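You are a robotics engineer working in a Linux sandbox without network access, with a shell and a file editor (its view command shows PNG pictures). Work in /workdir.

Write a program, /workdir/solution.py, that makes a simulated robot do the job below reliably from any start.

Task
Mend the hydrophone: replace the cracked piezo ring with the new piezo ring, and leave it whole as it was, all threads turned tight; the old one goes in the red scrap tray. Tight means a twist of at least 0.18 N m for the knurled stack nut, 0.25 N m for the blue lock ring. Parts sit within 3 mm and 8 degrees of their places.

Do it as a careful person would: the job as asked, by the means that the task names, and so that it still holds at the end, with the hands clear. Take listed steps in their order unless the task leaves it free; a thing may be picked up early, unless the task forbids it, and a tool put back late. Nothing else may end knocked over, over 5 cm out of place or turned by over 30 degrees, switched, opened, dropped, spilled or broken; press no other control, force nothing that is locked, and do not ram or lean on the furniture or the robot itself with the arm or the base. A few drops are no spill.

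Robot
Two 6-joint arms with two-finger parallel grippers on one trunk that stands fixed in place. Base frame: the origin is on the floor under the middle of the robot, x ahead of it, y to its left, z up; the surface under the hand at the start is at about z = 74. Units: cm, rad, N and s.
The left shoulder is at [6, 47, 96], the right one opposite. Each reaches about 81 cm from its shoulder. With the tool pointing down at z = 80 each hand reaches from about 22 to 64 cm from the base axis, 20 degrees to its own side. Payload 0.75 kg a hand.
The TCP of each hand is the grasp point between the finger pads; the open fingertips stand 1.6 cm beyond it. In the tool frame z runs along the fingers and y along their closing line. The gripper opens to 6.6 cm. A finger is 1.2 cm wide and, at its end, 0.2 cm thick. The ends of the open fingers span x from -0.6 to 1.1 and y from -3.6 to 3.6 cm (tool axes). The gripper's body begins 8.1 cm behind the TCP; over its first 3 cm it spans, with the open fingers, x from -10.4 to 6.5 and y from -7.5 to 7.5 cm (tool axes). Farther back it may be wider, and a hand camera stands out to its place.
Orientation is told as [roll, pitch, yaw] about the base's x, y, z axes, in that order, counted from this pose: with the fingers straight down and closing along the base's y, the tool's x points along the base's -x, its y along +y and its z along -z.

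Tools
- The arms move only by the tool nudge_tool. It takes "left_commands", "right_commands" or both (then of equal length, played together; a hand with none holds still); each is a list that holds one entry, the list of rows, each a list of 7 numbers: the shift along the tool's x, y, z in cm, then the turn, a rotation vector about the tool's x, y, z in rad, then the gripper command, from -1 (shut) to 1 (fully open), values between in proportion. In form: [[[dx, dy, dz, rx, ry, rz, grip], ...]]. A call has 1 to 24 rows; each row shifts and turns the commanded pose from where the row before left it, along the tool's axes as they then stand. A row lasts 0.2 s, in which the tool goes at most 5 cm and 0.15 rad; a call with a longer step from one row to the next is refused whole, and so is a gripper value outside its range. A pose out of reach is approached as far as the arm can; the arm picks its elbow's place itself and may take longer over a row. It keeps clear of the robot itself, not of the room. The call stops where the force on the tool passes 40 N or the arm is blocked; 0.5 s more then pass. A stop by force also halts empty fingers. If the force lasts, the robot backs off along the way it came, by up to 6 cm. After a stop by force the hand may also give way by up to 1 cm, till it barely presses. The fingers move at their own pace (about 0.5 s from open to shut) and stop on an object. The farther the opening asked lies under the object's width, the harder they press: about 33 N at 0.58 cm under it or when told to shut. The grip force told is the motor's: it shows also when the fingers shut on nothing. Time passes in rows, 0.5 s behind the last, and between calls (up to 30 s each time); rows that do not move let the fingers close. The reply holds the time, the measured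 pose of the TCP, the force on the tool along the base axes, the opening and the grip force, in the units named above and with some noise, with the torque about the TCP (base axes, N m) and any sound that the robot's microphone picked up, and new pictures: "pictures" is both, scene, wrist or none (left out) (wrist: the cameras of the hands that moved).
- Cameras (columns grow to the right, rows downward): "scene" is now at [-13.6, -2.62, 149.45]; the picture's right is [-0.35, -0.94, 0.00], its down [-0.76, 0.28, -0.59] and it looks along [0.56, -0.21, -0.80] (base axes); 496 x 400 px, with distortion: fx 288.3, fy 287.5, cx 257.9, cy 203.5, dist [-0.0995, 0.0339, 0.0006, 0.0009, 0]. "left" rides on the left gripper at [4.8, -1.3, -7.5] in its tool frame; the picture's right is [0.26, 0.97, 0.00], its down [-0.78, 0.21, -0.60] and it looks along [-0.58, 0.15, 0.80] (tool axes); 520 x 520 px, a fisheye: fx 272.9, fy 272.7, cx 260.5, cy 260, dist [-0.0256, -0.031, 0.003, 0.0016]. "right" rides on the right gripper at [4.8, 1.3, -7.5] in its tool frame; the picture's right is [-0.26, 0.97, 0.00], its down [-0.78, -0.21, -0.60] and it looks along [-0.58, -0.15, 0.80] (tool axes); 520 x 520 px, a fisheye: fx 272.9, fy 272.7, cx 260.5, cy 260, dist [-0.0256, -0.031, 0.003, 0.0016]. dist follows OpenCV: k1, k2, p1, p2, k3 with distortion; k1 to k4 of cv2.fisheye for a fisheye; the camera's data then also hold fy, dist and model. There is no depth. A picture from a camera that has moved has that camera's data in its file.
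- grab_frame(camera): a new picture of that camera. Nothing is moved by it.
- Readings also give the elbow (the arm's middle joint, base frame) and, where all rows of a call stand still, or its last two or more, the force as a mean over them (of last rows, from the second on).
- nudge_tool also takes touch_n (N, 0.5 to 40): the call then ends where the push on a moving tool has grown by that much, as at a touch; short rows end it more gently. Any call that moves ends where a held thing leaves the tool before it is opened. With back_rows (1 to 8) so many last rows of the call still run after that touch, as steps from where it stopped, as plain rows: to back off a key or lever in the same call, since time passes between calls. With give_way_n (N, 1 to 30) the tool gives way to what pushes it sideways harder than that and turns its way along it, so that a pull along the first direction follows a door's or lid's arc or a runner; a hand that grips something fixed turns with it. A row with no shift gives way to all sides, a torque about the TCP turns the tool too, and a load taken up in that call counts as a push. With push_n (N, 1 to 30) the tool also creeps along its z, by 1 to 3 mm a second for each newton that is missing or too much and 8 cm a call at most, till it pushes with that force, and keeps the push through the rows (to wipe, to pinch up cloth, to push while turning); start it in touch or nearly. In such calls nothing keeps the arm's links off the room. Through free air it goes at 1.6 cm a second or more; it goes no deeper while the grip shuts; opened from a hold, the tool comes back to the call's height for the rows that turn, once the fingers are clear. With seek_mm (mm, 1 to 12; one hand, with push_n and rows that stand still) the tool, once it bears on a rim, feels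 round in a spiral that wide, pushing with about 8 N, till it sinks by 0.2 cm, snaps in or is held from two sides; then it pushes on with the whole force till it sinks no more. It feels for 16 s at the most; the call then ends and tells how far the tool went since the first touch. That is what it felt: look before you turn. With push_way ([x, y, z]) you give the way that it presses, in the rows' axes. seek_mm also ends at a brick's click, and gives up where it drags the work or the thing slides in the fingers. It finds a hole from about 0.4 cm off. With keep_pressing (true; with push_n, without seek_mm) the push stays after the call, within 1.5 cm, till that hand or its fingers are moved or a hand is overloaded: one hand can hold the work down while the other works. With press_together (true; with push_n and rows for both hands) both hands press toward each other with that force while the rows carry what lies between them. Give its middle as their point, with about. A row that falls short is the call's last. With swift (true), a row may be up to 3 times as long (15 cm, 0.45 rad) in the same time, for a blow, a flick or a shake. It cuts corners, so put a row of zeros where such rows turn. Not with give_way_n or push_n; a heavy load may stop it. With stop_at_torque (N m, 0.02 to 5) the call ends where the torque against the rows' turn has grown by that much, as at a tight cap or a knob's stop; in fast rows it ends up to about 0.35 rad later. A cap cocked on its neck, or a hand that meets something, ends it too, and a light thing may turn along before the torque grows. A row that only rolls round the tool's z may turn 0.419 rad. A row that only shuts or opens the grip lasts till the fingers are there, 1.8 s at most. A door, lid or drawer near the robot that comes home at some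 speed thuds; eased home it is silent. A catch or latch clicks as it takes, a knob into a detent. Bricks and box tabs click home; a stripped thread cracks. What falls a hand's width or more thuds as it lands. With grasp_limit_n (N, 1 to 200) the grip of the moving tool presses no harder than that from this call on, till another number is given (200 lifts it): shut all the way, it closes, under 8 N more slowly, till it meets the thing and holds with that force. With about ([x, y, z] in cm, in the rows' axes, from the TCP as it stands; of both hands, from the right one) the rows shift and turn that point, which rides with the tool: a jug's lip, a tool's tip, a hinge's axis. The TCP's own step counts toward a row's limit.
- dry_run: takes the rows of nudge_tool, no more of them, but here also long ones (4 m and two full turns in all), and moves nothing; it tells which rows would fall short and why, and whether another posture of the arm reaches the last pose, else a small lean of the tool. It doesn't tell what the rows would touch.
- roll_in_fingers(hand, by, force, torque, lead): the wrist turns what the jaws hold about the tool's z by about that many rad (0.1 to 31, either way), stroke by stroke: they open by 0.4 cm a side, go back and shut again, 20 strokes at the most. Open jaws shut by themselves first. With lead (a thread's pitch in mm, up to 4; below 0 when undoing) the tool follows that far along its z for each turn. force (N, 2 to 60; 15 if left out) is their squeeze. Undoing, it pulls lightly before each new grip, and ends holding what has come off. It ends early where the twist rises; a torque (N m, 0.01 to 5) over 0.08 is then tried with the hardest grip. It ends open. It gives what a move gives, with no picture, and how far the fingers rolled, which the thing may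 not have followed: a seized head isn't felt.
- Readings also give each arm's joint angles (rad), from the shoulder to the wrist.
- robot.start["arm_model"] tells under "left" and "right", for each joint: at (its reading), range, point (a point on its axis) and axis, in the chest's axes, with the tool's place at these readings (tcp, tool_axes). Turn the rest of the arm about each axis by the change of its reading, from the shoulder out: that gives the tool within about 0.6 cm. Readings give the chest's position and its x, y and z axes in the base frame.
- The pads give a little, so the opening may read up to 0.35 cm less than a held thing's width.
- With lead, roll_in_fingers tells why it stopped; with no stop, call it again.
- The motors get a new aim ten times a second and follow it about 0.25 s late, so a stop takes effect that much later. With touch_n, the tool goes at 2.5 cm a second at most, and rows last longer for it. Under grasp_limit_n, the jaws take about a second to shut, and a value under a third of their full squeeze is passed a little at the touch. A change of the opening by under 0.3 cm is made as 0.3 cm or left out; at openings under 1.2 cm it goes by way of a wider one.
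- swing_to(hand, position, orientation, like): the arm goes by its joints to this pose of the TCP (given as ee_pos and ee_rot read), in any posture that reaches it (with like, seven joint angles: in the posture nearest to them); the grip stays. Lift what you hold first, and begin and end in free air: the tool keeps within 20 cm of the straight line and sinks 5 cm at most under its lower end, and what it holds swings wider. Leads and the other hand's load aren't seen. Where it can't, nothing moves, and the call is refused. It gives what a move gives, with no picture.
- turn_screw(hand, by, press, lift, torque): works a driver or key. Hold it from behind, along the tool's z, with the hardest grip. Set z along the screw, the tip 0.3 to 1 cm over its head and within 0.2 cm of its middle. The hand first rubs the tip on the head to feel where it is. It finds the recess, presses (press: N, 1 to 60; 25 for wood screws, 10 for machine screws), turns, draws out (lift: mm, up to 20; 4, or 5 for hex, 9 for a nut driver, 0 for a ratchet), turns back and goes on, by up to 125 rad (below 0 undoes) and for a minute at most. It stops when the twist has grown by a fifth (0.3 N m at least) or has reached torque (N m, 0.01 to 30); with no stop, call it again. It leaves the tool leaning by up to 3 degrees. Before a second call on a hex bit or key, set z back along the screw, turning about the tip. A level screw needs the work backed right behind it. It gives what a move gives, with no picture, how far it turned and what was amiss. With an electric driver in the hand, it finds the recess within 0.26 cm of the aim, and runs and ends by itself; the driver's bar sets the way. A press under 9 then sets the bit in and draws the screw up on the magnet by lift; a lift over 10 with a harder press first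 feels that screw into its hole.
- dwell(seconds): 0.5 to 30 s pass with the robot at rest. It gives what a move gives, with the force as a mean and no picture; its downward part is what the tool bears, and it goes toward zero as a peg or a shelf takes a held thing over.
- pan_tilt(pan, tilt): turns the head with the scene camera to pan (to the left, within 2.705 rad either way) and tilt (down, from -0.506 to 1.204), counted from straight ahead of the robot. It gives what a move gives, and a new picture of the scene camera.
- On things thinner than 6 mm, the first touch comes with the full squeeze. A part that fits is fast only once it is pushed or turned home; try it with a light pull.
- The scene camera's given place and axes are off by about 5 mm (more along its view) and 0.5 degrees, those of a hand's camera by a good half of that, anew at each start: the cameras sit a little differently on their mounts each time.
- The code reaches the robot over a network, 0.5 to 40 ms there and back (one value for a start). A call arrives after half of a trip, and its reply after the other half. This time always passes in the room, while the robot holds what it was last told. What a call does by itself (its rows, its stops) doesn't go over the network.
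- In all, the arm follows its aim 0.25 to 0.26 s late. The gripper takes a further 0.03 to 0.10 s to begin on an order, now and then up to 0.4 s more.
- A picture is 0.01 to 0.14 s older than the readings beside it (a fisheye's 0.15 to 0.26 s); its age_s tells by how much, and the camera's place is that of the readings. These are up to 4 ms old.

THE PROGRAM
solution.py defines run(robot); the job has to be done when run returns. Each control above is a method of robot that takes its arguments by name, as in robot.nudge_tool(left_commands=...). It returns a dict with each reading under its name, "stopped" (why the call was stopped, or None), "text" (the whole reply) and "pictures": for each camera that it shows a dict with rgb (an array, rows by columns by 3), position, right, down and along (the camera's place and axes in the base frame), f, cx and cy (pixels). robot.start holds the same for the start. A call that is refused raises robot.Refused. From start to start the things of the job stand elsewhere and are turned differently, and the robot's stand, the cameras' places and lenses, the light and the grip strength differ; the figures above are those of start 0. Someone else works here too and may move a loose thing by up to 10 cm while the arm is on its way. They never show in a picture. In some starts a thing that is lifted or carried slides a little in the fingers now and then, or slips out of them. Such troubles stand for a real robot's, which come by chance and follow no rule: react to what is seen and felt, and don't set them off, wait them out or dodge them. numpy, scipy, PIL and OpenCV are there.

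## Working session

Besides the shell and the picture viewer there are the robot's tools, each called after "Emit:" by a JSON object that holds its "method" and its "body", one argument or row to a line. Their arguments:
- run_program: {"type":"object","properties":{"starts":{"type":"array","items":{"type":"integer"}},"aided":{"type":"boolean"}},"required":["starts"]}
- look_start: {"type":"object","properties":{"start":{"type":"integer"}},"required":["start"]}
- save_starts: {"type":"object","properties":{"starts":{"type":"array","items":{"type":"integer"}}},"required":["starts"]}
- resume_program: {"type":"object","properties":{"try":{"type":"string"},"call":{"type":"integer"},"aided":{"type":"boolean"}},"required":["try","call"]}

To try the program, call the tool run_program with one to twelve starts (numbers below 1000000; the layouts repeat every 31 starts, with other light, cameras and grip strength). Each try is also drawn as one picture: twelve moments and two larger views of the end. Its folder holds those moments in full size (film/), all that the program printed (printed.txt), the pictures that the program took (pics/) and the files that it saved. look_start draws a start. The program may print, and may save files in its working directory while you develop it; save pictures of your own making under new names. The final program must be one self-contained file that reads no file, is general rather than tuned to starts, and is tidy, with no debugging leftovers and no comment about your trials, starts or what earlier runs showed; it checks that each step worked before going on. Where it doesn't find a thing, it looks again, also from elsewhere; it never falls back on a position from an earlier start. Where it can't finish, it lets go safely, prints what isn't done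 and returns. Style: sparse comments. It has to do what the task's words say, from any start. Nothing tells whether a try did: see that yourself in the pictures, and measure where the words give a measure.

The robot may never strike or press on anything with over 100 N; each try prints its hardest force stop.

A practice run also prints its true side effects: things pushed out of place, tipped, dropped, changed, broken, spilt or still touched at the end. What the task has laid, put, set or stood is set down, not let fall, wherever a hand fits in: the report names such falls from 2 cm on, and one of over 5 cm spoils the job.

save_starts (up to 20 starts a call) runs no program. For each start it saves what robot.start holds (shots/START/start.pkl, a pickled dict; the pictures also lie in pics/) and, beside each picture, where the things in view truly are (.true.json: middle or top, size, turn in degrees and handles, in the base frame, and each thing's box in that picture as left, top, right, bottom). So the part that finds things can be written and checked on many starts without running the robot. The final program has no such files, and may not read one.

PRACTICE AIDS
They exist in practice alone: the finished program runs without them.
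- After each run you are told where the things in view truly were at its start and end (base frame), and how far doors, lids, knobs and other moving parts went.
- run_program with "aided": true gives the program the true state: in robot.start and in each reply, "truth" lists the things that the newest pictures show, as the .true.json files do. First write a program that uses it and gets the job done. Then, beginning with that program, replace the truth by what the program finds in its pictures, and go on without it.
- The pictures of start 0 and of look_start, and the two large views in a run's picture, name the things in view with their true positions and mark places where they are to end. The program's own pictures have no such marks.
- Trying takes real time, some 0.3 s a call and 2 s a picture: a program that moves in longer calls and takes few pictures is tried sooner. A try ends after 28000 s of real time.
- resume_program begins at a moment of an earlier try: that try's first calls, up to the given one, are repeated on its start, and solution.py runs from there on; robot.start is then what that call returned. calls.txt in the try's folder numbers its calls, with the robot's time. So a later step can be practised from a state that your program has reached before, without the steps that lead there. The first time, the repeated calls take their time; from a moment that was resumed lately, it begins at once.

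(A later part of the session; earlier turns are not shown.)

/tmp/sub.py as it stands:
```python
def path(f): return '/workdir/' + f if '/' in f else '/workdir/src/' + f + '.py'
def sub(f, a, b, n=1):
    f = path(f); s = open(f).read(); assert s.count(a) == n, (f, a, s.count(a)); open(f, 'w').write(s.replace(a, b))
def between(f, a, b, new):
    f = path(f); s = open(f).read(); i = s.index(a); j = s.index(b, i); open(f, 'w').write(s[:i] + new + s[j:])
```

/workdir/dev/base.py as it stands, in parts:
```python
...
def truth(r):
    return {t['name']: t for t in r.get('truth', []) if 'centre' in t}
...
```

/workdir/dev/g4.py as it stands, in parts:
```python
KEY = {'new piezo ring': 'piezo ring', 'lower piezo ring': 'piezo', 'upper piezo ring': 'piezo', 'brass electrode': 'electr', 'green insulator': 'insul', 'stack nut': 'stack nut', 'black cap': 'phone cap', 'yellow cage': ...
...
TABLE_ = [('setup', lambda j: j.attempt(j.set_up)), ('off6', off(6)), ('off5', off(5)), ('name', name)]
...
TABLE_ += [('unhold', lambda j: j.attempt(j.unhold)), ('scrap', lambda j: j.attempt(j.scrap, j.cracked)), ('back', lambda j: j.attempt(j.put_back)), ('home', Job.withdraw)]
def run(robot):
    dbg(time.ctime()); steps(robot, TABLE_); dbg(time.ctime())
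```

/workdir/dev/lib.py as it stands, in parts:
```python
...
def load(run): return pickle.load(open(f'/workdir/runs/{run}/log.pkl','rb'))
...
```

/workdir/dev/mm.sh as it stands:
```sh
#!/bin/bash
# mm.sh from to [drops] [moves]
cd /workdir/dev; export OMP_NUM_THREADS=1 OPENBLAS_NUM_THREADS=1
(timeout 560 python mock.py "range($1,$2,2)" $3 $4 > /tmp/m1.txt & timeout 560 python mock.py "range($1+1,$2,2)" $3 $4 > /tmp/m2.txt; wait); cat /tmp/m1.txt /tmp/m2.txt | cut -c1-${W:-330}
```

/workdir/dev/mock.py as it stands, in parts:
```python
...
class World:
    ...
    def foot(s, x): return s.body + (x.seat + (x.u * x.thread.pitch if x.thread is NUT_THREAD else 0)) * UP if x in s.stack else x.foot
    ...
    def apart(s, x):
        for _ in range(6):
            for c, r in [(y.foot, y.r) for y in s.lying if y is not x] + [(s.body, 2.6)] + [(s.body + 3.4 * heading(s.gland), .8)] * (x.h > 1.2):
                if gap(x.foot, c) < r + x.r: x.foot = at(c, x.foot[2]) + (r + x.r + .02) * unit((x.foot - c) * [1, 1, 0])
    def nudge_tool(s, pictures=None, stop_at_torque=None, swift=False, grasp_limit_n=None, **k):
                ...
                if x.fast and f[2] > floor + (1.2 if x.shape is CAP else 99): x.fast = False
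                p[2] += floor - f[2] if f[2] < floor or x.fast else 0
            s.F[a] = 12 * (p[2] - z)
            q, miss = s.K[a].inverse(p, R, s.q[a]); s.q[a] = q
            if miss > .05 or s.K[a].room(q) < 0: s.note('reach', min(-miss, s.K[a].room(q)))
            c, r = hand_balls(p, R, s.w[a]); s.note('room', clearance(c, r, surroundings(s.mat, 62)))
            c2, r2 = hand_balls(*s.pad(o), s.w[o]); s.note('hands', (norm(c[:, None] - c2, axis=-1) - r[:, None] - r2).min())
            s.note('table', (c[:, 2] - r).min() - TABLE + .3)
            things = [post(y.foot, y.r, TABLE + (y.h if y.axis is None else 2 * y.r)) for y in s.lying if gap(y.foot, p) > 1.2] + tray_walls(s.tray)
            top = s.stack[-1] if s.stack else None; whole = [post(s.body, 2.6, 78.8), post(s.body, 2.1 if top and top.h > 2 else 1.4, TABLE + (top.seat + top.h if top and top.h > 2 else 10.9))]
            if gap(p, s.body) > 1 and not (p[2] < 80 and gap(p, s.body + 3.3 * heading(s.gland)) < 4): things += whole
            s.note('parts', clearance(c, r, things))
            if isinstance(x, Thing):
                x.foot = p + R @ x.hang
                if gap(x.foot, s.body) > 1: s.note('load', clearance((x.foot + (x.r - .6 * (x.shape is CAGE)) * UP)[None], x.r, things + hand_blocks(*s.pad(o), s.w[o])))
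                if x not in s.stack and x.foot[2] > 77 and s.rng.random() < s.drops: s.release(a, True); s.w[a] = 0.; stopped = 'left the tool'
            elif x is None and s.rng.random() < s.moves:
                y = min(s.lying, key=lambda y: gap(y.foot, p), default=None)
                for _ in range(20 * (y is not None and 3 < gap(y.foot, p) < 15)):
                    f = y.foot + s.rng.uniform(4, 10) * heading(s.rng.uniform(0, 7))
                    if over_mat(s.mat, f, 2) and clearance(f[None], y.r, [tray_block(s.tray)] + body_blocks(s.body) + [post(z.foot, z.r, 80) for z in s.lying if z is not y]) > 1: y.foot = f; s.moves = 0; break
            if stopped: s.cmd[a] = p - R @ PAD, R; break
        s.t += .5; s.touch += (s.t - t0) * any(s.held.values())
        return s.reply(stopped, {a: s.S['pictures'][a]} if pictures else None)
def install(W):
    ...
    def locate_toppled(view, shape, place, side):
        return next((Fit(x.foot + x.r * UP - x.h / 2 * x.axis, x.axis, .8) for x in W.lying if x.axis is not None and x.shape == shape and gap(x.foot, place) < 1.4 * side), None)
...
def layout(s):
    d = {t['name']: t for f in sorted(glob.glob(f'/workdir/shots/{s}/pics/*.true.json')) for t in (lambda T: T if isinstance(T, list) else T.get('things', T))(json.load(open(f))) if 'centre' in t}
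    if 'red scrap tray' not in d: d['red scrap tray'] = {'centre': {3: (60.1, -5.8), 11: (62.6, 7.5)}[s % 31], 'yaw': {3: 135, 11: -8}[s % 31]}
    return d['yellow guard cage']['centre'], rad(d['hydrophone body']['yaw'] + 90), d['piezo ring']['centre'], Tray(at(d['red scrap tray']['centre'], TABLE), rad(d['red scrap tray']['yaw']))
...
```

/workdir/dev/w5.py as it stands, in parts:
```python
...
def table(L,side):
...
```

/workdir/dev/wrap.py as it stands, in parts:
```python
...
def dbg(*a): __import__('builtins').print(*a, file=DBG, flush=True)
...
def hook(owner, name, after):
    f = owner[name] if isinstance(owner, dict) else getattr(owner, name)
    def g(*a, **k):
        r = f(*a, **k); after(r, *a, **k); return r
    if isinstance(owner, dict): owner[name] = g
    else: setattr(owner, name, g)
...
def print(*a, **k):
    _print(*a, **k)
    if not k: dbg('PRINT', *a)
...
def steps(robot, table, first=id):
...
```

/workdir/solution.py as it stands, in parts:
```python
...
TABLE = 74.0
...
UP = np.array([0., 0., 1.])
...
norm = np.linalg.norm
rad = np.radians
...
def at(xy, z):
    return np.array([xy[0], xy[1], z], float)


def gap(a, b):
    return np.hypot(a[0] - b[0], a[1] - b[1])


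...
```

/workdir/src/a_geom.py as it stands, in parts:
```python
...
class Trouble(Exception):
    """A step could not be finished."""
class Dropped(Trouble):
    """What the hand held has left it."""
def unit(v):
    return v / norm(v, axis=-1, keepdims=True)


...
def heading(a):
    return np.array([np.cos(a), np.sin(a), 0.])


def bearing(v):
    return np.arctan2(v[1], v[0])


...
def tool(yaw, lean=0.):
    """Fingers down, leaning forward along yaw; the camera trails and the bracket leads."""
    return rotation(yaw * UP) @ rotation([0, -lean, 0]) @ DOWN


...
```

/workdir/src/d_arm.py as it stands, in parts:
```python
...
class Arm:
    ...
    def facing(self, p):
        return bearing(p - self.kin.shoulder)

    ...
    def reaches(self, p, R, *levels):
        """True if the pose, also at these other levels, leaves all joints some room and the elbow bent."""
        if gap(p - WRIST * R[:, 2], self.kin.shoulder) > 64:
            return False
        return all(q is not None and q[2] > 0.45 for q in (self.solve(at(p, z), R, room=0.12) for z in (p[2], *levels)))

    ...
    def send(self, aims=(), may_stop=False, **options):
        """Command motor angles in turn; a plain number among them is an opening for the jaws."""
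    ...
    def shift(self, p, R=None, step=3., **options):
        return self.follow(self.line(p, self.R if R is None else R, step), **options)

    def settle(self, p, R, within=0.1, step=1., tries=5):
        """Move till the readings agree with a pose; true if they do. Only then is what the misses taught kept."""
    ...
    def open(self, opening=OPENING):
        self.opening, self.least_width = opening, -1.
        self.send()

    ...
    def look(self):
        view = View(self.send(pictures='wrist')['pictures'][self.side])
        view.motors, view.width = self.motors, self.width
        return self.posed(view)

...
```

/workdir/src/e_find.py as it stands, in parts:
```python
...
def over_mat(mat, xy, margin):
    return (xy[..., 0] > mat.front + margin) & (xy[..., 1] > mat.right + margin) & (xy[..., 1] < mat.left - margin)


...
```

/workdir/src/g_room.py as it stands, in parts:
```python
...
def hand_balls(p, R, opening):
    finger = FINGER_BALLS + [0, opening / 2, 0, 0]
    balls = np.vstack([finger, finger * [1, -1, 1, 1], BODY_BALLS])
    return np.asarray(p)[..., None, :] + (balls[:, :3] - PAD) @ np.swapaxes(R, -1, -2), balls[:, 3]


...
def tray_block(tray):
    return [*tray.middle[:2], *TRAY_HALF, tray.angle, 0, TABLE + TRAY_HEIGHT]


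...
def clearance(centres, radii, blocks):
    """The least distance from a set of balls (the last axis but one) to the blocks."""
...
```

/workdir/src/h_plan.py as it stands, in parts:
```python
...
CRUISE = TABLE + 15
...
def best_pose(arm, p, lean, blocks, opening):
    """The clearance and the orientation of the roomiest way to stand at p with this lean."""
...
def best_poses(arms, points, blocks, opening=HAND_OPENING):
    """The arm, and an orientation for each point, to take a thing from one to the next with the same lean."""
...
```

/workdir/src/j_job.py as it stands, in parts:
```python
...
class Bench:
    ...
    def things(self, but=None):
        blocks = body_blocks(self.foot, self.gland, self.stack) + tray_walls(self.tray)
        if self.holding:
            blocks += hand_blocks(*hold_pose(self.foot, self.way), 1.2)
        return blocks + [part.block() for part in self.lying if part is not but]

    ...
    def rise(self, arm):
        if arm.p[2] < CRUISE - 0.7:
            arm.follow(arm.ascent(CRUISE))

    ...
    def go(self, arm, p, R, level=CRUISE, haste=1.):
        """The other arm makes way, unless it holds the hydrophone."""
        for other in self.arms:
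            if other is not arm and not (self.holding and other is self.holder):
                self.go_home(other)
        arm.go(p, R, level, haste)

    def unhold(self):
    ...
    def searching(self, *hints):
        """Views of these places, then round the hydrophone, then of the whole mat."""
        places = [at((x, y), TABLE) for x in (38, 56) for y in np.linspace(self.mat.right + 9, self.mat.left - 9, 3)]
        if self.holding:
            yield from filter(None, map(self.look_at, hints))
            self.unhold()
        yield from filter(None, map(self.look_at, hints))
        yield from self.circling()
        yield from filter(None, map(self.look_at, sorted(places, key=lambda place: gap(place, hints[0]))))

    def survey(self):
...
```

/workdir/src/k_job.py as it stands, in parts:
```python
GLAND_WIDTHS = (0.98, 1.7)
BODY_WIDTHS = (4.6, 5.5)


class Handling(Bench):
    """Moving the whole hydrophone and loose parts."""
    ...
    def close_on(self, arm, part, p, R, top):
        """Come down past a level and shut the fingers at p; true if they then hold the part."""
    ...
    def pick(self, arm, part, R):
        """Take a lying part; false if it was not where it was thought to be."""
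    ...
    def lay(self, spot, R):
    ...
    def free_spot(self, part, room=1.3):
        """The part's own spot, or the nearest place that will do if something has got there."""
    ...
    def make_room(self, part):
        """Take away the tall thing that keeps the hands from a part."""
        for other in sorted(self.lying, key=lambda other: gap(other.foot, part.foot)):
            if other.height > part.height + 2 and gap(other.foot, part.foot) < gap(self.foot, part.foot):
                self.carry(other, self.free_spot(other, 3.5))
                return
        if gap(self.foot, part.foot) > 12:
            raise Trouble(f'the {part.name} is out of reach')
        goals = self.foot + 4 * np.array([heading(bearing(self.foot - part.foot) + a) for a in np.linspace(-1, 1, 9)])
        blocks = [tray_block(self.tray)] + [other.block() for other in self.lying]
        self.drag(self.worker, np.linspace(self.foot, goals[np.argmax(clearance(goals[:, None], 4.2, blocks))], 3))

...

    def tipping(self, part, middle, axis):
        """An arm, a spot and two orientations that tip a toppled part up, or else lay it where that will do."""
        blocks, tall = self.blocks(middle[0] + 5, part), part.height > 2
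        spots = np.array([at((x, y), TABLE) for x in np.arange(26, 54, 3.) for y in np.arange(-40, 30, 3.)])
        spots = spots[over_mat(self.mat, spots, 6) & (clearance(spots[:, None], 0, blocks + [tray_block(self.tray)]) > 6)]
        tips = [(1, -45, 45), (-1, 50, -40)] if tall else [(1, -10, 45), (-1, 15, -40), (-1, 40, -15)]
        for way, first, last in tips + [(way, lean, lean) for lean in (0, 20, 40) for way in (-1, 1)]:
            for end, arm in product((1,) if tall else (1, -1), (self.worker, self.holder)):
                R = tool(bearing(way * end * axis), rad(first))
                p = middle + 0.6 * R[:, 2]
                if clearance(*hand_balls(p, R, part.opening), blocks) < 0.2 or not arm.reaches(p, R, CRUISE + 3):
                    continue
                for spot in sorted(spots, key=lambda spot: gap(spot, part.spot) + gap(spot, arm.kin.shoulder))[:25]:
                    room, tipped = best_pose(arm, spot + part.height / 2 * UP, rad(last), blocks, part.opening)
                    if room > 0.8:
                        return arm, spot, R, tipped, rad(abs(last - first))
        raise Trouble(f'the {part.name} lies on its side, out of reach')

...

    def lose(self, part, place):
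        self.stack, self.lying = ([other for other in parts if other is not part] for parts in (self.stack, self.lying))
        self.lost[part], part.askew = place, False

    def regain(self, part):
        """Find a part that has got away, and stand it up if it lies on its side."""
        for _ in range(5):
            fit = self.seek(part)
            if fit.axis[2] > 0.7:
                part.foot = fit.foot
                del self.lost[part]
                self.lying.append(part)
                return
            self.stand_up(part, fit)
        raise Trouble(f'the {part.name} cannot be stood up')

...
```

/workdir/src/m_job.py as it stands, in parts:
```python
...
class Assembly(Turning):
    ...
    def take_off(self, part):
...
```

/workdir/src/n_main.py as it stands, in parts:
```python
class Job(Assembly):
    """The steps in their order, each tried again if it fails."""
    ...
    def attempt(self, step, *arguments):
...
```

```bash
cd /workdir; time TOPPLE=0.6 W=420 dev/mm.sh 200 232 0.006 0.02
```

```text
200 OK  t=1078 n=671 cpu 21 back 0.0 {'parts': (-2.71, 529, 'set_on>fetch>carry>unhold>open'), 'load': (-1.96, 442, 'carry>pick>grasp>close_on>grip'), 'hands': (0.25, 442, '')} TA: the right hand lost its load at [ 42.1 -11.7  95.3]. TA: the right hand lost its load at [ 46.1 -18.5  89. ]. TA: the right hand lost its load at [44.9 -9.  82.2]. TA: the right hand lost its load at [43.1 -9.1 91.1]. TA: the right hand lo
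202 BAD t=146 n=116 cpu 4 back 0.0 {} TA: the new piezo ring is out of reach. Stopped: the new piezo ring is out of reach.
204 OK  t=781 n=481 cpu 65 back 0.1 {}
206 BAD t=493 n=337 cpu 23 back 19.9 {} TA: the right hand lost its load at [37.1 -2.3 88.9]. TA: the right hand lost its load at [35.  -1.  84.8]. TA: the right hand lost its load at [35.  -1.  84.4]. TA: the right hand lost its load at [37.1 -2.7 88.8]. TA: the brass electrode lies on its side, out of reach. Stopped: the brass electrode lies on its side, out of reach.
208 OK  t=906 n=568 cpu 16 back 0.0 {'TIPPED': (-1, 'brass electrode', 'u')} TA: the right hand lost its load at [ 40.6 -25.3  88.8]. TA: the right hand lost its load at [45.  -9.  83.1]. TA: the right hand lost its load at [45.  -9.  81.9]. TA: the right hand lost its load at [ 39.8 -18.5  86.2].
210 BAD t=541 n=354 cpu 8 back 0.9 {} TA: the left hand lost its load at [45.   9.  84.6]. TA: the left hand lost its load at [29.8 17.7 83.1]. TA: the green insulator lies on its side, out of reach. Stopped: the green insulator lies on its side, out of reach.
212 BAD t=662 n=449 cpu 10 back 12.3 {'TIPPED': (-1, 'green insulator', 'u')} TA: the right hand lost its load at [ 40.  -13.   86.3]. TA: the right hand lost its load at [ 43.5 -24.7  88.8]. TA: the right hand lost its load at [ 33.5 -26.5  83.7]. TA: the right hand lost its load at [ 40.  -13.   85.9]. TA: the right hand lost its load at [ 37.2 -20.1  88.9]. TA: the stack nut lies on its side, out of reach. Stopped
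214 BAD t=614 n=396 cpu 13 back 3.5 {'parts': (-0.76, 344, 'recover>regain>stand_up>unhold>open'), 'load': (0.01, 326, ''), 'TIPPED': (-1, 'upper piezo ring', 'u')} TA: the right hand was stopped at [37.1 -9.1 83.4]: left the tool. TA: the right hand lost its load at [ 43.9 -16.2  88.9]. TA: the right hand lost its load at [ 40.3 -17.2  88.8]. TA: the right hand lost its load at [37.3 -7.5 86.4]. TA: the brass electr
216 OK  t=840 n=530 cpu 14 back 0.0 {'TIPPED': (-1, 'green insulator', 'u')} TA: the right hand lost its load at [ 38.5 -10.6  88.8]. TA: the right hand lost its load at [36.  -8.1 85.1].
218 BAD t=456 n=299 cpu 14 back 0.1 {} TA: the right hand lost its load at [ 39.  -13.3  89. ]. TA: the lower piezo ring lies on its side, out of reach. Stopped: the lower piezo ring lies on its side, out of reach.
220 OK  t=883 n=556 cpu 15 back 0.0 {} TA: the right hand lost its load at [45.  -9.  82.3]. TA: the right hand lost its load at [42.9  6.8 81.4]. TA: the right hand lost its load at [42.9  6.8 83.9].
222 BAD t=686 n=428 cpu 10 back 1.9 {'TIPPED': (-1, 'brass electrode', 'u')} TA: the left hand lost its load at [33.5 15.3 78.5]. TA: the left hand lost its load at [42.   9.  90.3]. TA: the left hand lost its load at [42.   9.  85.5]. TA: the left hand lost its load at [47.2 17.8 90.9]. TA: the black cap lies on its side, out of reach. Stopped: the black cap lies on its side, out of reach.
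224 BAD t=415 n=276 cpu 7 back 8.3 {} TA: the right hand lost its load at [ 41.2 -16.1  88.9]. TA: the upper piezo ring lies on its side, out of reach. Stopped: the upper piezo ring lies on its side, out of reach.
226 OK  t=1030 n=642 cpu 13 back 0.1 {'room': (-0.54, 78, 'carry>pick>grasp>close_on>settle'), 'load': (0.02, 209, ''), 'TIPPED': (-1, 'green insulator', 'uu')} TA: the left hand lost its load at [43.5  9.7 88.9]. TA: the left hand lost its load at [45.   9.  85.8]. TA: the left hand was stopped at [45.   9.  83.5]: left the tool. TA: the left hand lost its load at [36.  12.8 88.9]. TA: the left hand lost its load at
228 OK  t=830 n=537 cpu 14 back 2.0 {'TIPPED': (-1, 'green insulator', 'u')} TA: the right hand lost its load at [ 31.  -18.5  88.8]. TA: the right hand lost its load at [ 36.  -22.2  80.1]. TA: the left hand lost its load at [55.6  3.8 78.9]. TA: the lower piezo ring is out of reach. Stopped: the lower piezo ring is out of reach.
230 OK  t=816 n=505 cpu 13 back 0.0 {'room': (-0.14, 77, ''), 'load': (0.07, 388, '')} TA: the right hand lost its load at [31.  -8.  82.7].
201 OK  t=788 n=484 cpu 24 back 0.0 {'room': (-0.92, 78, 'carry>pick>grasp>close_on>settle'), 'hands': (-0.49, 378, 'put_on>tighten>stroke>settle')} TA: the right hand lost its load at [31.5 -6.8 95.3]. TA: the right hand lost its load at [35.  -1.  85.8]. TA: the right hand lost its load at [34.7 -1.  85.1].
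203 OK  t=731 n=458 cpu 16 back 0.0 {} TA: the right hand lost its load at [ 40.  -11.   90.5]. TA: the right hand lost its load at [ 40.  -11.   87.1].
205 BAD t=358 n=228 cpu 10 back 1.4 {'room': (-0.91, 75, 'carry>pick>grasp>close_on>settle')} TA: the right hand lost its load at [ 36.  -27.3  88.8]. TA: the stack nut lies on its side, out of reach. Stopped: the stack nut lies on its side, out of reach.
207 BAD t=245 n=171 cpu 7 back 9.0 {} TA: the right hand lost its load at [ 47.3 -23.4  93.6]. TA: the black cap lies on its side, out of reach. Stopped: the black cap lies on its side, out of reach.
209 OK  t=824 n=506 cpu 15 back 0.1 {'parts': (-0.32, 163, 'find_cracked>look'), 'load': (-0.32, 334, 'carry>pick>grasp>close_on>grip'), 'hands': (-0.49, 366, 'put_on>tighten>stroke>settle'), 'TIPPED': (-1, 'upper piezo ring', 'u')} TA: the left hand lost its load at [36.9  3.3 95. ]. TA: the left hand lost its load at [39.   4.  88.8]. TA: the left hand lost its load at [42.9  1.8 95. ]. TA: the left hand lost its l
211 BAD t=453 n=293 cpu 10 back 4.1 {} TA: the right hand lost its load at [43.  -7.  86.3]. TA: the right hand lost its load at [ 39.9 -10.6  88.8]. TA: the green insulator lies on its side, out of reach. Stopped: the green insulator lies on its side, out of reach.
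213 OK  t=891 n=573 cpu 16 back 0.1 {} TA: the right hand lost its load at [45.  -9.  85.3]. TA: the right hand lost its load at [44.9 -9.3 85.1]. TA: the right hand lost its load at [44.8 -8.9 85.1]. TA: the right hand lost its load at [44.8 -9.2 85.1]. TA: the right hand lost its load at [45.  -9.  88.8]. TA: the right hand lost its load at [ 27.3 -21.   95. ].
215 OK  t=799 n=499 cpu 15 back 0.0 {'parts': (-3.41, 249, 'fetch>pick>grasp>close_on>settle'), 'load': (-2.09, 275, 'park>lay>bring>go>go')} TA: the right hand lost its load at [36.  -4.  89.5]. TA: the right hand lost its load at [36.1 -4.1 85.1]. TA: the right hand lost its load at [36.  -3.9 85.8].
217 OK  t=729 n=451 cpu 29 back 0.0 {} TA: the right hand lost its load at [38.1 -4.1 84.6].
219 BAD t=988 n=657 cpu 14 back 0.0 {} TA: the right hand lost its load at [ 40.  -11.   84.2]. TA: the right hand lost its load at [ 39.9 -11.4  85.1]. TA: the right hand lost its load at [ 40.  -11.   85.4]. TA: the right hand lost its load at [ 40.  -11.   90.8]. TA: the right hand lost its load at [ 37.2 -30.6  89. ]. TA: the upper piezo ring is not in sight. Stopped: the upper piezo ring is not in sight.
221 OK  t=790 n=497 cpu 17 back 0.0 {'load': (-0.11, 327, '')} TA: the right hand lost its load at [ 32.7 -15.1  85.1]. TA: the right hand lost its load at [ 33.  -15.   90.9]. TA: the right hand lost its load at [ 32.8 -14.1  93.7].
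223 OK  t=676 n=424 cpu 10 back 0.0 {} TA: the right hand lost its load at [ 42.  -15.   85.6]. TA: the right hand lost its load at [ 48.5 -21.   92.5].
225 OK  t=874 n=553 cpu 13 back 0.0 {'room': (-1.83, 76, 'carry>pick>grasp>close_on>settle')} TA: the right hand was stopped at [39.  -4.  83.8]: left the tool. TA: the right hand lost its load at [ 48.5 -23.5  93.5]. TA: the right hand lost its load at [ 41.  -16.   83.1]. TA: the right hand lost its load at [ 48.5 -12.3  89.2]. TA: the right hand lost its load at [39.  -4.  85.3]. TA: the right hand lost its load a
227 BAD t=584 n=479 cpu 11 back 5.5 {'TIPPED': (-1, 'black cap', 'LLLLLLLLLLLLLLLLLLLLLLLLL')} TA: the right hand lost its load at [ 34.7 -18.5  88.2]. TA: the black cap cannot be stood up. Stopped: the black cap cannot be stood up.
229 OK  t=753 n=468 cpu 13 back 0.1 {} TA: the left hand lost its load at [42.  7. 88.]. TA: the left hand lost its load at [39.8 15.3 93.5]. TA: the left hand lost its load at [42.   7.  85.5].
231 BAD t=1089 n=787 cpu 17 back 15.6 {'load': (0.06, 361, ''), 'TIPPED': (-1, 'black cap', 'uuLLLLLLLLLLLLLLLLLLLLLLLLL')} TA: the left hand lost its load at [26.8  2.1 88.9]. TA: the left hand lost its load at [36.6 18.3 88.8]. TA: the left hand lost its load at [35.   5.  86.3]. TA: the left hand lost its load at [35.1  5.  83.7]. TA: the left hand lost its load at [44. 16. 89.]. TA: the left hand lost its load at
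real	4m21.242s
user	7m52.936s
sys	0m19.246s
```

```bash
cd /workdir; cat > /tmp/e3.py <<'EOF'
import sys; sys.path.insert(0,'/tmp')
from sub import *
between('k_job','    def tipping(self','    def lose(self','''    def see_toppled(self, arm, part, R):
        """Renew the middle of a toppled part, which stands in for its foot, from just above it."""
        arm.opening = part.opening
        self.go(arm, part.foot + (part.radius + 3) * UP, R)
        fit = locate_toppled(arm.look(), part.shape, part.foot, 1.8)
        if fit:
            part.foot = at(fit.foot + part.height / 2 * fit.axis, TABLE + part.radius)

    def lay_flat(self, part, axis):
        """Tip a disc off its rim with the shut fingers."""
        blocks = self.blocks(part.foot[0] + 4, part)
        for way in sorted((axis, -axis), key=lambda way: -clearance((part.foot + 2 * way)[None], 0, blocks)):
            start = 0.5 * part.radius * UP - 2.1 * way
            arm, poses = best_poses((self.worker, self.holder), [part.foot + start], blocks, 0.)
            if arm:
                self.see_toppled(arm, part, poses[0])
                arm.opening = 0.
                arm.settle(part.foot + start + 1.5 * UP, poses[0], 0.4)
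                arm.settle(part.foot + start, poses[0], 0.25, tries=3)
                arm.shift(part.foot + start + 3.1 * way, poses[0], 0.3)
                self.rise(arm)
                return
        raise Trouble(f'the {part.name} stands on its rim, out of reach')

    def tipping(self, part, axis):
        """An arm, a spot and two orientations that tip a tall part up, or else lay it with its top to that arm."""
        blocks = self.blocks(part.foot[0] + 5, part)
        spots = np.array([at((x, y), TABLE) for x in np.arange(30, 52, 2.) for y in np.arange(-40, 30, 2.)])
        spots = spots[over_mat(self.mat, spots, 6)]
        room = clearance(spots[:, None], 0, blocks + [tray_block(self.tray)])
        for way, first, last in [(1, -45, 45), (-1, 50, -40), *[(way, a, a) for way in (-1, 1) for a in (0, 20, -20, 40)]]:
            R = tool(bearing(way * axis), rad(first))
            p = part.foot + 0.6 * R[:, 2]
            for arm in (self.worker, self.holder):
                if clearance(*hand_balls(p, R, part.opening), blocks) > 0 and arm.reaches(p, R, CRUISE + 3):
                    merit = np.minimum(room, 10) - 0.3 * np.abs(norm((spots - arm.kin.shoulder)[:, :2], axis=1) - 54)
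                    for spot in spots[np.argsort(-merit)[:20]]:
                        tipped = best_pose(arm, spot + 2 * UP, rad(last), blocks, part.opening)[1]
                        if tipped is not None:
                            return arm, spot, R, tipped, part.radius if first == last else part.height / 2
        raise Trouble(f'the {part.name} lies on its side, out of reach')

    def stand_up(self, part, axis):
        arm, spot, R, tipped, height = self.tipping(part, axis)
        self.see_toppled(arm, part, R)
        if self.close_on(arm, part, part.foot + 0.6 * R[:, 2], R, TABLE + 2 * part.radius):
            del self.lost[part]
            part.hang -= height * tipped[2]
            self.lay(spot, tipped)

''')
sub('k_job','''            self.stand_up(part, fit)
''','''            self.unhold()
            part.foot = at(fit.foot + part.height / 2 * fit.axis, TABLE + part.radius)
            (self.stand_up if part.height > 2 else self.lay_flat)(part, unit(fit.axis * [1, 1, 0]))
            self.lose(part, part.foot)
''')
f='dev/mock.py'
sub(f,"            if stopped: s.cmd[a]","""            for y in s.lying:
                if y.axis is not None and y.h < 2 and s.w[a] < .1 and gap(p, y.foot) < .7 and p[2] < TABLE + 2.5: y.foot = y.foot + 2 * unit((p - p0) * [1, 1, 0]); y.axis = None; s.apart(y); s.notes['FLAT'] = (-1, y.name)
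            if stopped: s.cmd[a]""")
sub(f,"if gap(y.foot, p) > 1.2] + tray","if gap(y.foot, p) > 1.2 + 1.5 * (y.axis is not None)] + tray")
EOF
python /tmp/e3.py; cat > dev/t8.py <<'EOF'
from mock import *
import mock
def case(s):
    S,*L=(start(s),*layout(s)); W=World(S,*L,s); install(W); j=Job(W); j.attempt(j.set_up)
    for p in j.parts[:-3:-1]: j.take_off(p)
    j.unhold(); cap=j.parts[-2]; j.lose(cap,cap.foot); home=cap.foot.copy(); rng=np.random.default_rng(s); out=''
    for k in range(12):
        while True:
            c=j.foot+rng.uniform(0,1.1)*(home-j.foot)+rng.normal(0,4,3); c[2]=TABLE+cap.radius; a=heading(rng.uniform(0,7))
            if clearance(np.array([c+1.7*a,c-1.7*a])-UP,1.84,j.things()).min()>0 and over_mat(j.mat,c,0): break
        cap.foot=c; r=''
        for _ in range(4):
            try: arm,spot,R,T,h=j.tipping(cap,a)
            except Trouble: r+='X(%.0f)'%gap(cap.foot,j.foot); break
            a=T@(a@R); cap.foot=spot+cap.radius*UP; r+='u' if a[2]>.9 else 'L'
            if a[2]>.9: break
        out+=' '+r
    print(s,out,flush=True)
for s in eval(sys.argv[1]): case(s)
EOF
cd dev; export OMP_NUM_THREADS=1 OPENBLAS_NUM_THREADS=1; (timeout 500 python t8.py "[0,2,4,6,8]" > /tmp/o1.txt 2>&1 & timeout 500 python t8.py "[1,3,5,7,9]" > /tmp/o2.txt 2>&1; wait); cat /tmp/o1.txt /tmp/o2.txt
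```

```text
0  LLLL X(6) LLLL Lu Lu LLLL LLLL LLLL u X(15) X(9) LLLL
2  u u u LLLL Lu X(6) u Lu u LLLL u u
4  LLLL X(6) LLLL u LLLL X(14) X(5) LLLL u LLLL LLLL u
6  u u LLLL X(6) X(10) LLLL LLLL LLLL LLLL X(5) LLLL LLLL
8  LLLL u Lu Lu u X(6) X(7) X(17) Lu X(16) LLLL Lu
1  X(6) LLLL LLLL u LLLL LLLL LLLL u X(5) X(19) Lu LLLL
3  LLLL Lu X(7) LLLL LLLL LLLL LLLL LLLL Lu LLLL X(5) LLLL
5  LLLL LLLL LLLL LLLL LLLL LLLL u LLLL LLLL LLLL LLLL LLLL
7  LLLL LLLL LLLL u LLLL X(6) LLLL X(13) X(10) u X(7) u
9  u X(14) X(7) u Lu LLLL LLLL X(7) X(6) LLLL u u
```

```bash
cd /workdir/dev; cat > t9.py <<'EOF'
from mock import *
s=0; S,*L=(start(s),*layout(s)); W=World(S,*L,s); install(W); j=Job(W); arm=j.arms[1]; print(arm.kin.range)
for d in (36,42,48,54,60):
    p=at(arm.kin.shoulder+d*heading(.6),75.3)
    for lean in (-45,-40,45,50):
        print(d,lean,''.join('#' if arm.reaches(p,tool(.6+rad(sw),rad(lean)),CRUISE+3) else '+' if arm.reaches(p,tool(.6+rad(sw),rad(lean))) else '.' for sw in range(-180,181,10)))
EOF
python t9.py
```

```text
[[-3.054  3.054]
 [-1.815  1.222]
 [ 0.035  3.107]
 [-3.054  3.054]
 [-1.833  2.199]
 [-3.054  3.054]]
36 -45 .+#################################+.
36 -40 .###################################.
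36 45 ...#############.....#############...
36 50 ...############.......############...
42 -45 .+#############+.....+#############+.
42 -40 .###############+++++###############.
42 45 ...+#############...#############+...
42 50 ....+###########.....###########+....
48 -45 .+##########.............##########+.
48 -40 .############...........############.
48 45 .......##########+.+##########.......
48 50 ........#########...#########........
54 -45 .########...................########.
54 -40 ..########.................########..
54 45 .........#########.#########.........
54 50 ..........#######+.+#######..........
60 -45 ..#####.......................#####..
60 -40 ..#####.......................#####..
60 45 ............#####...#####............
60 50 ............######.######............
```

```bash
cd /workdir; cat > /tmp/e4.py <<'EOF'
import sys; sys.path.insert(0,'/tmp')
from sub import *
between('k_job','    def tipping(self','    def lose(self','''    def tipping(self, part, axis):
        """An arm, a spot and two orientations that tip a tall part up, or else lay it where that can be done."""
        def fits(place, yaw, lean):
            R = tool(yaw, rad(lean))
            p = at(place, part.foot[2]) + 0.6 * R[:, 2]
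            return clearance(*hand_balls(p, R, part.opening), blocks) > 0 and arm.reaches(p, R, CRUISE + 3)

        blocks = self.blocks(part.foot[0] + 5, part)
        spots = np.array([at((x, y), TABLE) for x in np.arange(30, 52, 3.) for y in np.arange(-40, 30, 3.)])
        spots = spots[over_mat(self.mat, spots, 6)]
        room = np.minimum(clearance(spots[:, None], 0, blocks + [tray_block(self.tray)]), 9)
        for (way, first, last), arm in product(TIPS, (self.worker, self.holder)):
            if fits(part.foot, bearing(way * axis), first):
                merit = room - 0.3 * np.abs(norm((spots - arm.kin.shoulder)[:, :2], axis=1) - 50)
                for spot, swing in product(spots[np.argsort(-merit)[:12]], rad([50, -50, 130, -130, 90, -90])):
                    yaw = arm.facing(spot) + swing
                    if fits(spot, yaw, last) and (first != last or fits(spot, yaw + (way > 0) * np.pi, TIPS[0][1])):
                        return arm, spot, tool(bearing(way * axis), rad(first)), tool(yaw, rad(last))
        return None, None, None, None

    def stand_up(self, part, axis):
        """Tip a tall part up, or get it nearer to that; false if no hand gets at it."""
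        arm, spot, R, tipped = self.tipping(part, axis)
        if arm:
            self.see_toppled(arm, part, R)
            if self.close_on(arm, part, part.foot + 0.6 * R[:, 2], R, TABLE + 2 * part.radius):
                del self.lost[part]
                part.hang -= (part.height / 2 if tipped[2] @ (axis @ R) > 0.7 else part.radius) * tipped[2]
                self.lay(spot, tipped)
        return bool(arm)

''')
sub('k_job','''BODY_WIDTHS = (4.6, 5.5)
''','''BODY_WIDTHS = (4.6, 5.5)
# Ways to take a toppled part: heading toward its top (1) or its foot (-1), and the lean to pick it up and put it down.
TIPS = [(-1, 50, -40), (1, -45, 45), *[(way, lean, lean) for lean in (0, 20, -20, 40, -40) for way in (-1, 1)]]
''')
sub('k_job','''"""Tip a disc off its rim with the shut fingers."""''','''"""Tip a disc off its rim with the shut fingers; false if no hand gets at it."""''')
sub('k_job','''                self.rise(arm)
                return
        raise Trouble(f'the {part.name} stands on its rim, out of reach')
''','''                self.rise(arm)
                return True
        return False
''')
sub('k_job','''            (self.stand_up if part.height > 2 else self.lay_flat)(part, unit(fit.axis * [1, 1, 0]))
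''','''            if not (self.stand_up if part.height > 2 else self.lay_flat)(part, unit(fit.axis * [1, 1, 0])):
                self.make_room(part)
''')
sub('dev/t8.py',"""            try: arm,spot,R,T,h=j.tipping(cap,a)
            except Trouble: r+=""","""            arm,spot,R,T=j.tipping(cap,a)
            if not arm: r+=""")
EOF
python /tmp/e4.py; cd dev; export OMP_NUM_THREADS=1 OPENBLAS_NUM_THREADS=1; (timeout 500 python t8.py "[0,2,4,6,8]" > /tmp/o1.txt 2>&1 & timeout 500 python t8.py "[1,3,5,7,9]" > /tmp/o2.txt 2>&1; wait); cat /tmp/o1.txt /tmp/o2.txt
```

```text
0  Lu X(6) Lu Lu Lu Lu Lu Lu u X(15) X(9) Lu
2  u u u Lu Lu Lu u Lu u Lu u u
4  Lu X(6) Lu u Lu X(14) X(5) Lu u Lu Lu u
6  u u Lu X(6) X(10) Lu Lu Lu Lu X(5) Lu Lu
8  Lu u Lu Lu u X(6) X(7) X(17) Lu X(16) Lu Lu
1  X(6) Lu Lu u Lu Lu Lu u X(5) X(19) Lu Lu
3  Lu Lu X(7) Lu Lu Lu Lu Lu Lu Lu X(5) Lu
5  Lu Lu Lu Lu Lu Lu u Lu Lu Lu Lu Lu
7  Lu Lu Lu u Lu X(6) Lu X(13) X(10) u X(7) u
9  u X(14) X(7) u Lu Lu Lu X(7) X(6) Lu u u
```

```bash
cd /workdir; python - <<'EOF'
import sys; sys.path.insert(0,'/tmp')
from sub import *
sub('k_job','if other.height > part.height + 2 and gap(','if other is not part and other.height > 2 and gap(')
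s=open('/workdir/dev/g4.py').read(); s=s[:s.index('def run(robot)')]
s+='''RNG = np.random.default_rng(3)
def state(j, part): return [(t['centre'], t['tilt'], t['yaw']) for n, t in j.link.robot.truth.items() if KEY[part.name] in n and t['centre'][2] < 78.5]
def knock(j):
    cap, arm = j.parts[-2], j.worker
    for k in range(3):
        j.unhold()
        for _ in range(60):
            way = heading(RNG.uniform(0, 7)); start = cap.foot + 6 * UP - 3 * way
            R = best_pose(arm, start, 0., j.blocks(but=cap), 0.)[1]
            if R is not None and clearance(np.linspace(cap.foot, cap.foot + 8 * way, 5), 2.5, j.blocks(but=cap) + [tray_block(j.tray)]) > 0 and over_mat(j.mat, cap.foot + 9 * way, 4) and arm.reaches(start + 5.5 * way, R): break
        else: return
        arm.opening = 0.; j.go(arm, start + 3 * UP, R); arm.settle(start, R, .4); arm.shift(start + 5.5 * way, R, .3); j.rise(arm)
        dbg('PRINT KNOCKED', cap.foot, round(np.degrees(bearing(way)))); j.lose(cap, cap.foot); j.attempt(j.recover, Dropped()); dbg('PRINT REGAINED', cap.foot, state(j, cap))
def rim(i):
    def f(j):
        part, arm = j.parts[i], j.worker
        j.unhold(); R = best_pose(arm, part.foot + part.grip, rad(50), j.blocks(but=part), part.opening)[1]; spot = j.free_spot(part, 3)
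        T = best_pose(arm, spot + UP, rad(-40), j.blocks(but=part), part.opening)[1]
        if R is None or T is None or not j.pick(arm, part, R): dbg('PRINT no rim test'); return
        part.hang = part.hang + part.height / 2 * arm.R[2] - part.radius * T[2]; j.lay(spot, T); j.rise(arm)
        dbg('PRINT RIM', part.name, part.foot); j.lose(part, part.foot + RNG.normal(0, 2, 3) * [1, 1, 0]); j.attempt(j.recover, Dropped()); dbg('PRINT REGAINED', part.foot, state(j, part))
    return f
FALL = set()
def _fall(r, j, part):
    if part.name in FALL:
        FALL.remove(part.name); arm = j.worker; dbg('PRINT FALL BACK', part.name); arm.opening = part.opening; arm.send(); arm.shift(arm.p + 8 * UP); arm.opening = 0.; arm.send()
hook(Assembly, 'lift_clear', _fall)
hook(Assembly, 'on_top', lambda r, j, part: dbg('PRINT on_top', part.name, r))
hook(Bench, 'seek', lambda r, j, part: dbg('PRINT seek', part.name, r.foot, r.axis, round(r.score, 2), state(j, part)))
hook(Handling, 'tipping', lambda r, j, part, axis: dbg('PRINT tipping', r[0] and (r[0].side, r[1], r[2][:, 2], r[3][:, 2])))
hook(Handling, 'lay_flat', lambda r, j, part, axis: dbg('PRINT lay_flat', r, part.foot))
def is_start(robot, *ids):
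    def same(i):
        S = pickle.load(open('/workdir/shots/%d/start.pkl' % i, 'rb'))
        return norm(np.array(S['left_ee_pos']) - robot.start['left_ee_pos']) < .02 and np.abs(S['pictures']['scene']['rgb'].mean() - robot.start['pictures']['scene']['rgb'].mean()) < .5
    return any(map(same, ids))
def after(table, name, extra):
    i = [n for n, _ in table].index(name) + 1
    return table[:i] + [(name + 'x', extra)] + table[i:]
def run(robot):
    T = TABLE_
    if is_start(robot, 35, 37): T = after(T, 'off5', knock)
    if is_start(robot, 36, 38):
        for i in (4, 3, 2, 1): T = after(T, 'off%d' % i, rim(i))
    if is_start(robot, 34): FALL.update(['stack nut', 'green insulator', 'brass electrode', 'lower piezo ring'])
    if is_start(robot, 41): FALL.update(['yellow cage', 'black cap', 'upper piezo ring'])
    dbg(time.ctime()); steps(robot, T); dbg(time.ctime())
'''
open('/workdir/dev/g6.py','w').write(s)
EOF
time TOPPLE=0.6 W=300 dev/mm.sh 205 233 0.006 0.02 | sed 's/TA: the [a-z]* hand lost its load at [^T]*/d /g'
```

```text
205 OK  t=769 n=474 cpu 13 back 1.4 {'room': (-0.91, 75, 'carry>pick>grasp>close_on>settle'), 'FLAT': (-1, 'stack nut')} d d 
207 BAD t=551 n=374 cpu 9 back 9.0 {'parts': (-2.36, 142, 'make_room>carry>lay>let_go>open'), 'load': (-1.16, 140, 'carry>lay>bring>go>go')} d TA: the black cap is not in sight. Stopped: the black cap is not in sight.
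209 OK  t=818 n=502 cpu 11 back 0.0 {'parts': (-0.83, 454, 'clear_away>recover>regain>lay_flat>shift'), 'load': (-0.32, 334, 'carry>pick>grasp>close_on>grip'), 'hands': (-0.49, 366, 'put_on>tighten>stroke>settle'), 'FLAT': (-1, 'upper piezo ring')} d 
211 OK  t=845 n=531 cpu 11 back 0.0 {'parts': (-0.25, 276, ''), 'FLAT': (-1, 'green insulator')} d d d TA: the right hand lost its load at
213 OK  t=891 n=573 cpu 17 back 0.1 {} d d d d d 
215 OK  t=799 n=499 cpu 11 back 0.0 {'parts': (-3.41, 249, 'fetch>pick>grasp>close_on>settle'), 'load': (-2.09, 275, 'park>lay>bring>go>go')} d d d 
217 OK  t=729 n=451 cpu 21 back 0.0 {} d 
219 BAD t=988 n=657 cpu 13 back 0.0 {} d d d d TA: the right hand lost its load 
221 OK  t=790 n=497 cpu 12 back 0.0 {'load': (-0.11, 327, '')} d d d 
223 OK  t=676 n=424 cpu 9 back 0.0 {} d d 
225 OK  t=874 n=553 cpu 11 back 0.0 {'room': (-1.83, 76, 'carry>pick>grasp>close_on>settle')} TA: the right hand was stopped at [39.  -4.  83.8]: left the tool. d d TA: the right hand lost i
227 OK  t=815 n=511 cpu 11 back 0.0 {'parts': (-3.24, 351, 'regain>seek>searching>unhold>relax'), 'TIPPED': (-1, 'black cap', 'LLu')} d d d 
229 OK  t=753 n=468 cpu 10 back 0.1 {} d d d 
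231 BAD t=1054 n=759 cpu 14 back 12.8 {'FLAT': (-1, 'new piezo ring')} d d d d TA: the black cap
206 BAD t=843 n=603 cpu 49 back 19.9 {'FLAT': (-1, 'green insulator')} d d d d TA: the right
208 OK  t=1122 n=725 cpu 15 back 0.0 {'FLAT': (-1, 'brass electrode')} d d d d TA: the
210 OK  t=956 n=612 cpu 13 back 0.9 {'FLAT': (-1, 'green insulator')} d d d d TA: the left hand los
212 OK  t=1018 n=654 cpu 13 back 0.0 {'room': (-1.09, 626, 'scrap>carry>lay>let_go>open'), 'hands': (0.44, 464, ''), 'FLAT': (-1, 'lower piezo ring')} d d TA: the right hand lost its load at
214 OK  t=1096 n=688 cpu 14 back 0.0 {'parts': (-1.32, 470, 'recover>regain>lay_flat>shift'), 'FLAT': (-1, 'green insulator')} TA: the right hand was stopped at [37.1 -9.1 83.4]: left the tool. d d 
216 OK  t=837 n=526 cpu 13 back 0.0 {'FLAT': (-1, 'green insulator')} d d 
218 OK  t=822 n=517 cpu 14 back 0.0 {'parts': (-2.14, 239, 'recover>regain>lay_flat>shift'), 'load': (0.02, 496, ''), 'FLAT': (-1, 'lower piezo ring')} d d 
220 OK  t=883 n=556 cpu 12 back 0.0 {} d d d 
222 OK  t=982 n=617 cpu 12 back 1.8 {'parts': (0.04, 414, ''), 'load': (0.02, 414, ''), 'FLAT': (-1, 'brass electrode'), 'TIPPED': (-1, 'black cap', 'Lu')} d d d 
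224 OK  t=777 n=490 cpu 9 back 0.0 {'FLAT': (-1, 'upper piezo ring')} d 
226 OK  t=1029 n=659 cpu 12 back 0.1 {'parts': (-1.37, 209, 'recover>regain>lay_flat>shift'), 'room': (-0.54, 78, 'carry>pick>grasp>close_on>settle'), 'load': (0.02, 334, ''), 'FLAT': (-1, 'green insulator')} d d 
228 OK  t=794 n=500 cpu 9 back 2.0 {'FLAT': (-1, 'green insulator')} d d 
230 OK  t=816 n=505 cpu 11 back 0.0 {'room': (-0.14, 77, ''), 'load': (0.07, 388, '')} d 
232 OK  t=792 n=509 cpu 9 back 1.0 {} d d 
real	3m25.901s
user	6m9.823s
sys	0m7.914s
```

```bash
cd /workdir/dev; cat t1.py; export OMP_NUM_THREADS=1; (TOPPLE=0.6 python t1.py "[219,207]" 0.006 0.02 > /tmp/o1.txt 2>&1 & TOPPLE=0.6 python t1.py "[231,206]" 0.006 0.02 > /tmp/o2.txt 2>&1; wait);  cat /tmp/o1.txt /tmp/o2.txt | sed 's/TA: the [a-z]* hand lost its load at/d /g' | cut -c1-700
```

```text
from mock import *
for s in eval(sys.argv[1]):
    W = one(s, *map(float, sys.argv[2:]))
    print('   body', W.body, 'gland %.0f' % np.degrees(W.gland), 'tray', W.tray, 'mat', W.mat, [(x.name, x.foot[:2].round(1)) for x in W.lying])
219 BAD t=988 n=657 cpu 13 back 0.0 {} d  [ 40.  -11.   84.2]. d  [ 39.9 -11.4  85.1]. d  [ 40.  -11.   85.4]. d  [ 40.  -11.   90.8]. d  [ 37.2 -30.6  89. ]. TA: the upper piezo ring is not in sight. Stopped: the upper piezo ring is not in sight.
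   body [39.973 -7.132 74.   ] gland -35 tray Tray(middle=array([ 39.6  , -35.396,  74.   ]), angle=0.2705522084702716) mat Mat(front=np.float64(24.0), right=np.float64(-47.0), left=np.float64(8.75)) [('upper piezo ring', array([ 35.7, -31.5]))]
207 BAD t=551 n=374 cpu 8 back 9.0 {'parts': (-2.36, 142, 'make_room>carry>lay>let_go>open'), 'load': (-1.16, 140, 'carry>lay>bring>go>go')} d  [ 47.3 -23.4  93.6]. TA: the black cap is not in sight. Stopped: the black cap is not in sight.
   body [35.998 -5.999 74.   ] gland 84 tray Tray(middle=array([46.219,  4.567, 74.   ]), angle=-0.3587186254554906) mat Mat(front=np.float64(30.25), right=np.float64(-40.5), left=np.float64(14.25)) [('new piezo ring', array([54.1, -7.3])), ('black cap', array([ 48.4, -21.8])), ('yellow cage', array([ 47.3, -17.2]))]
231 BAD t=1054 n=759 cpu 16 back 12.8 {'FLAT': (-1, 'new piezo ring')} d  [26.8  2.1 88.9]. d  [36.   8.  85.9]. d  [31.5 13.1 89. ]. d  [41.  24.  93.5]. TA: the black cap cannot be stood up. Stopped: the black cap cannot be stood up.
   body [36.014  8.055 74.   ] gland -83 tray Tray(middle=array([48.23 , -1.316, 74.   ]), angle=0.13073518893096736) mat Mat(front=np.float64(24.0), right=np.float64(-25.75), left=np.float64(29.25)) [('upper piezo ring', array([28.5, 22.7])), ('black cap', array([43.5, 23.7])), ('yellow cage', array([48.5, 24. ]))]
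206 BAD t=843 n=603 cpu 46 back 19.9 {'FLAT': (-1, 'green insulator')} d  [37.1 -2.3 88.9]. d  [35.  -1.  84.8]. d  [35.  -1.  84.4]. d  [37.1 -2.7 88.8]. d  [35.  -1.  85.8]. d  [35.  -1.  83.6]. d  [35.3  2.2 86.9]. TA: the green insulator could not be moved. Stopped: the green insulator could not be moved.
   body [35.006 -0.994 74.   ] gland 84 tray Tray(middle=array([ 58.296, -10.897,  74.   ]), angle=-0.268595252103336) mat Mat(front=np.float64(25.5), right=np.float64(-30.75), left=np.float64(24.25)) [('yellow cage', array([ 33.5, -11. ])), ('black cap', array([ 33.5, -18.5])), ('stack nut', array([38.5, -2.9])), ('lower piezo ring', array([ 43.5, -18.5])), ('green insulator', array([35.6,  3.2]))]
```

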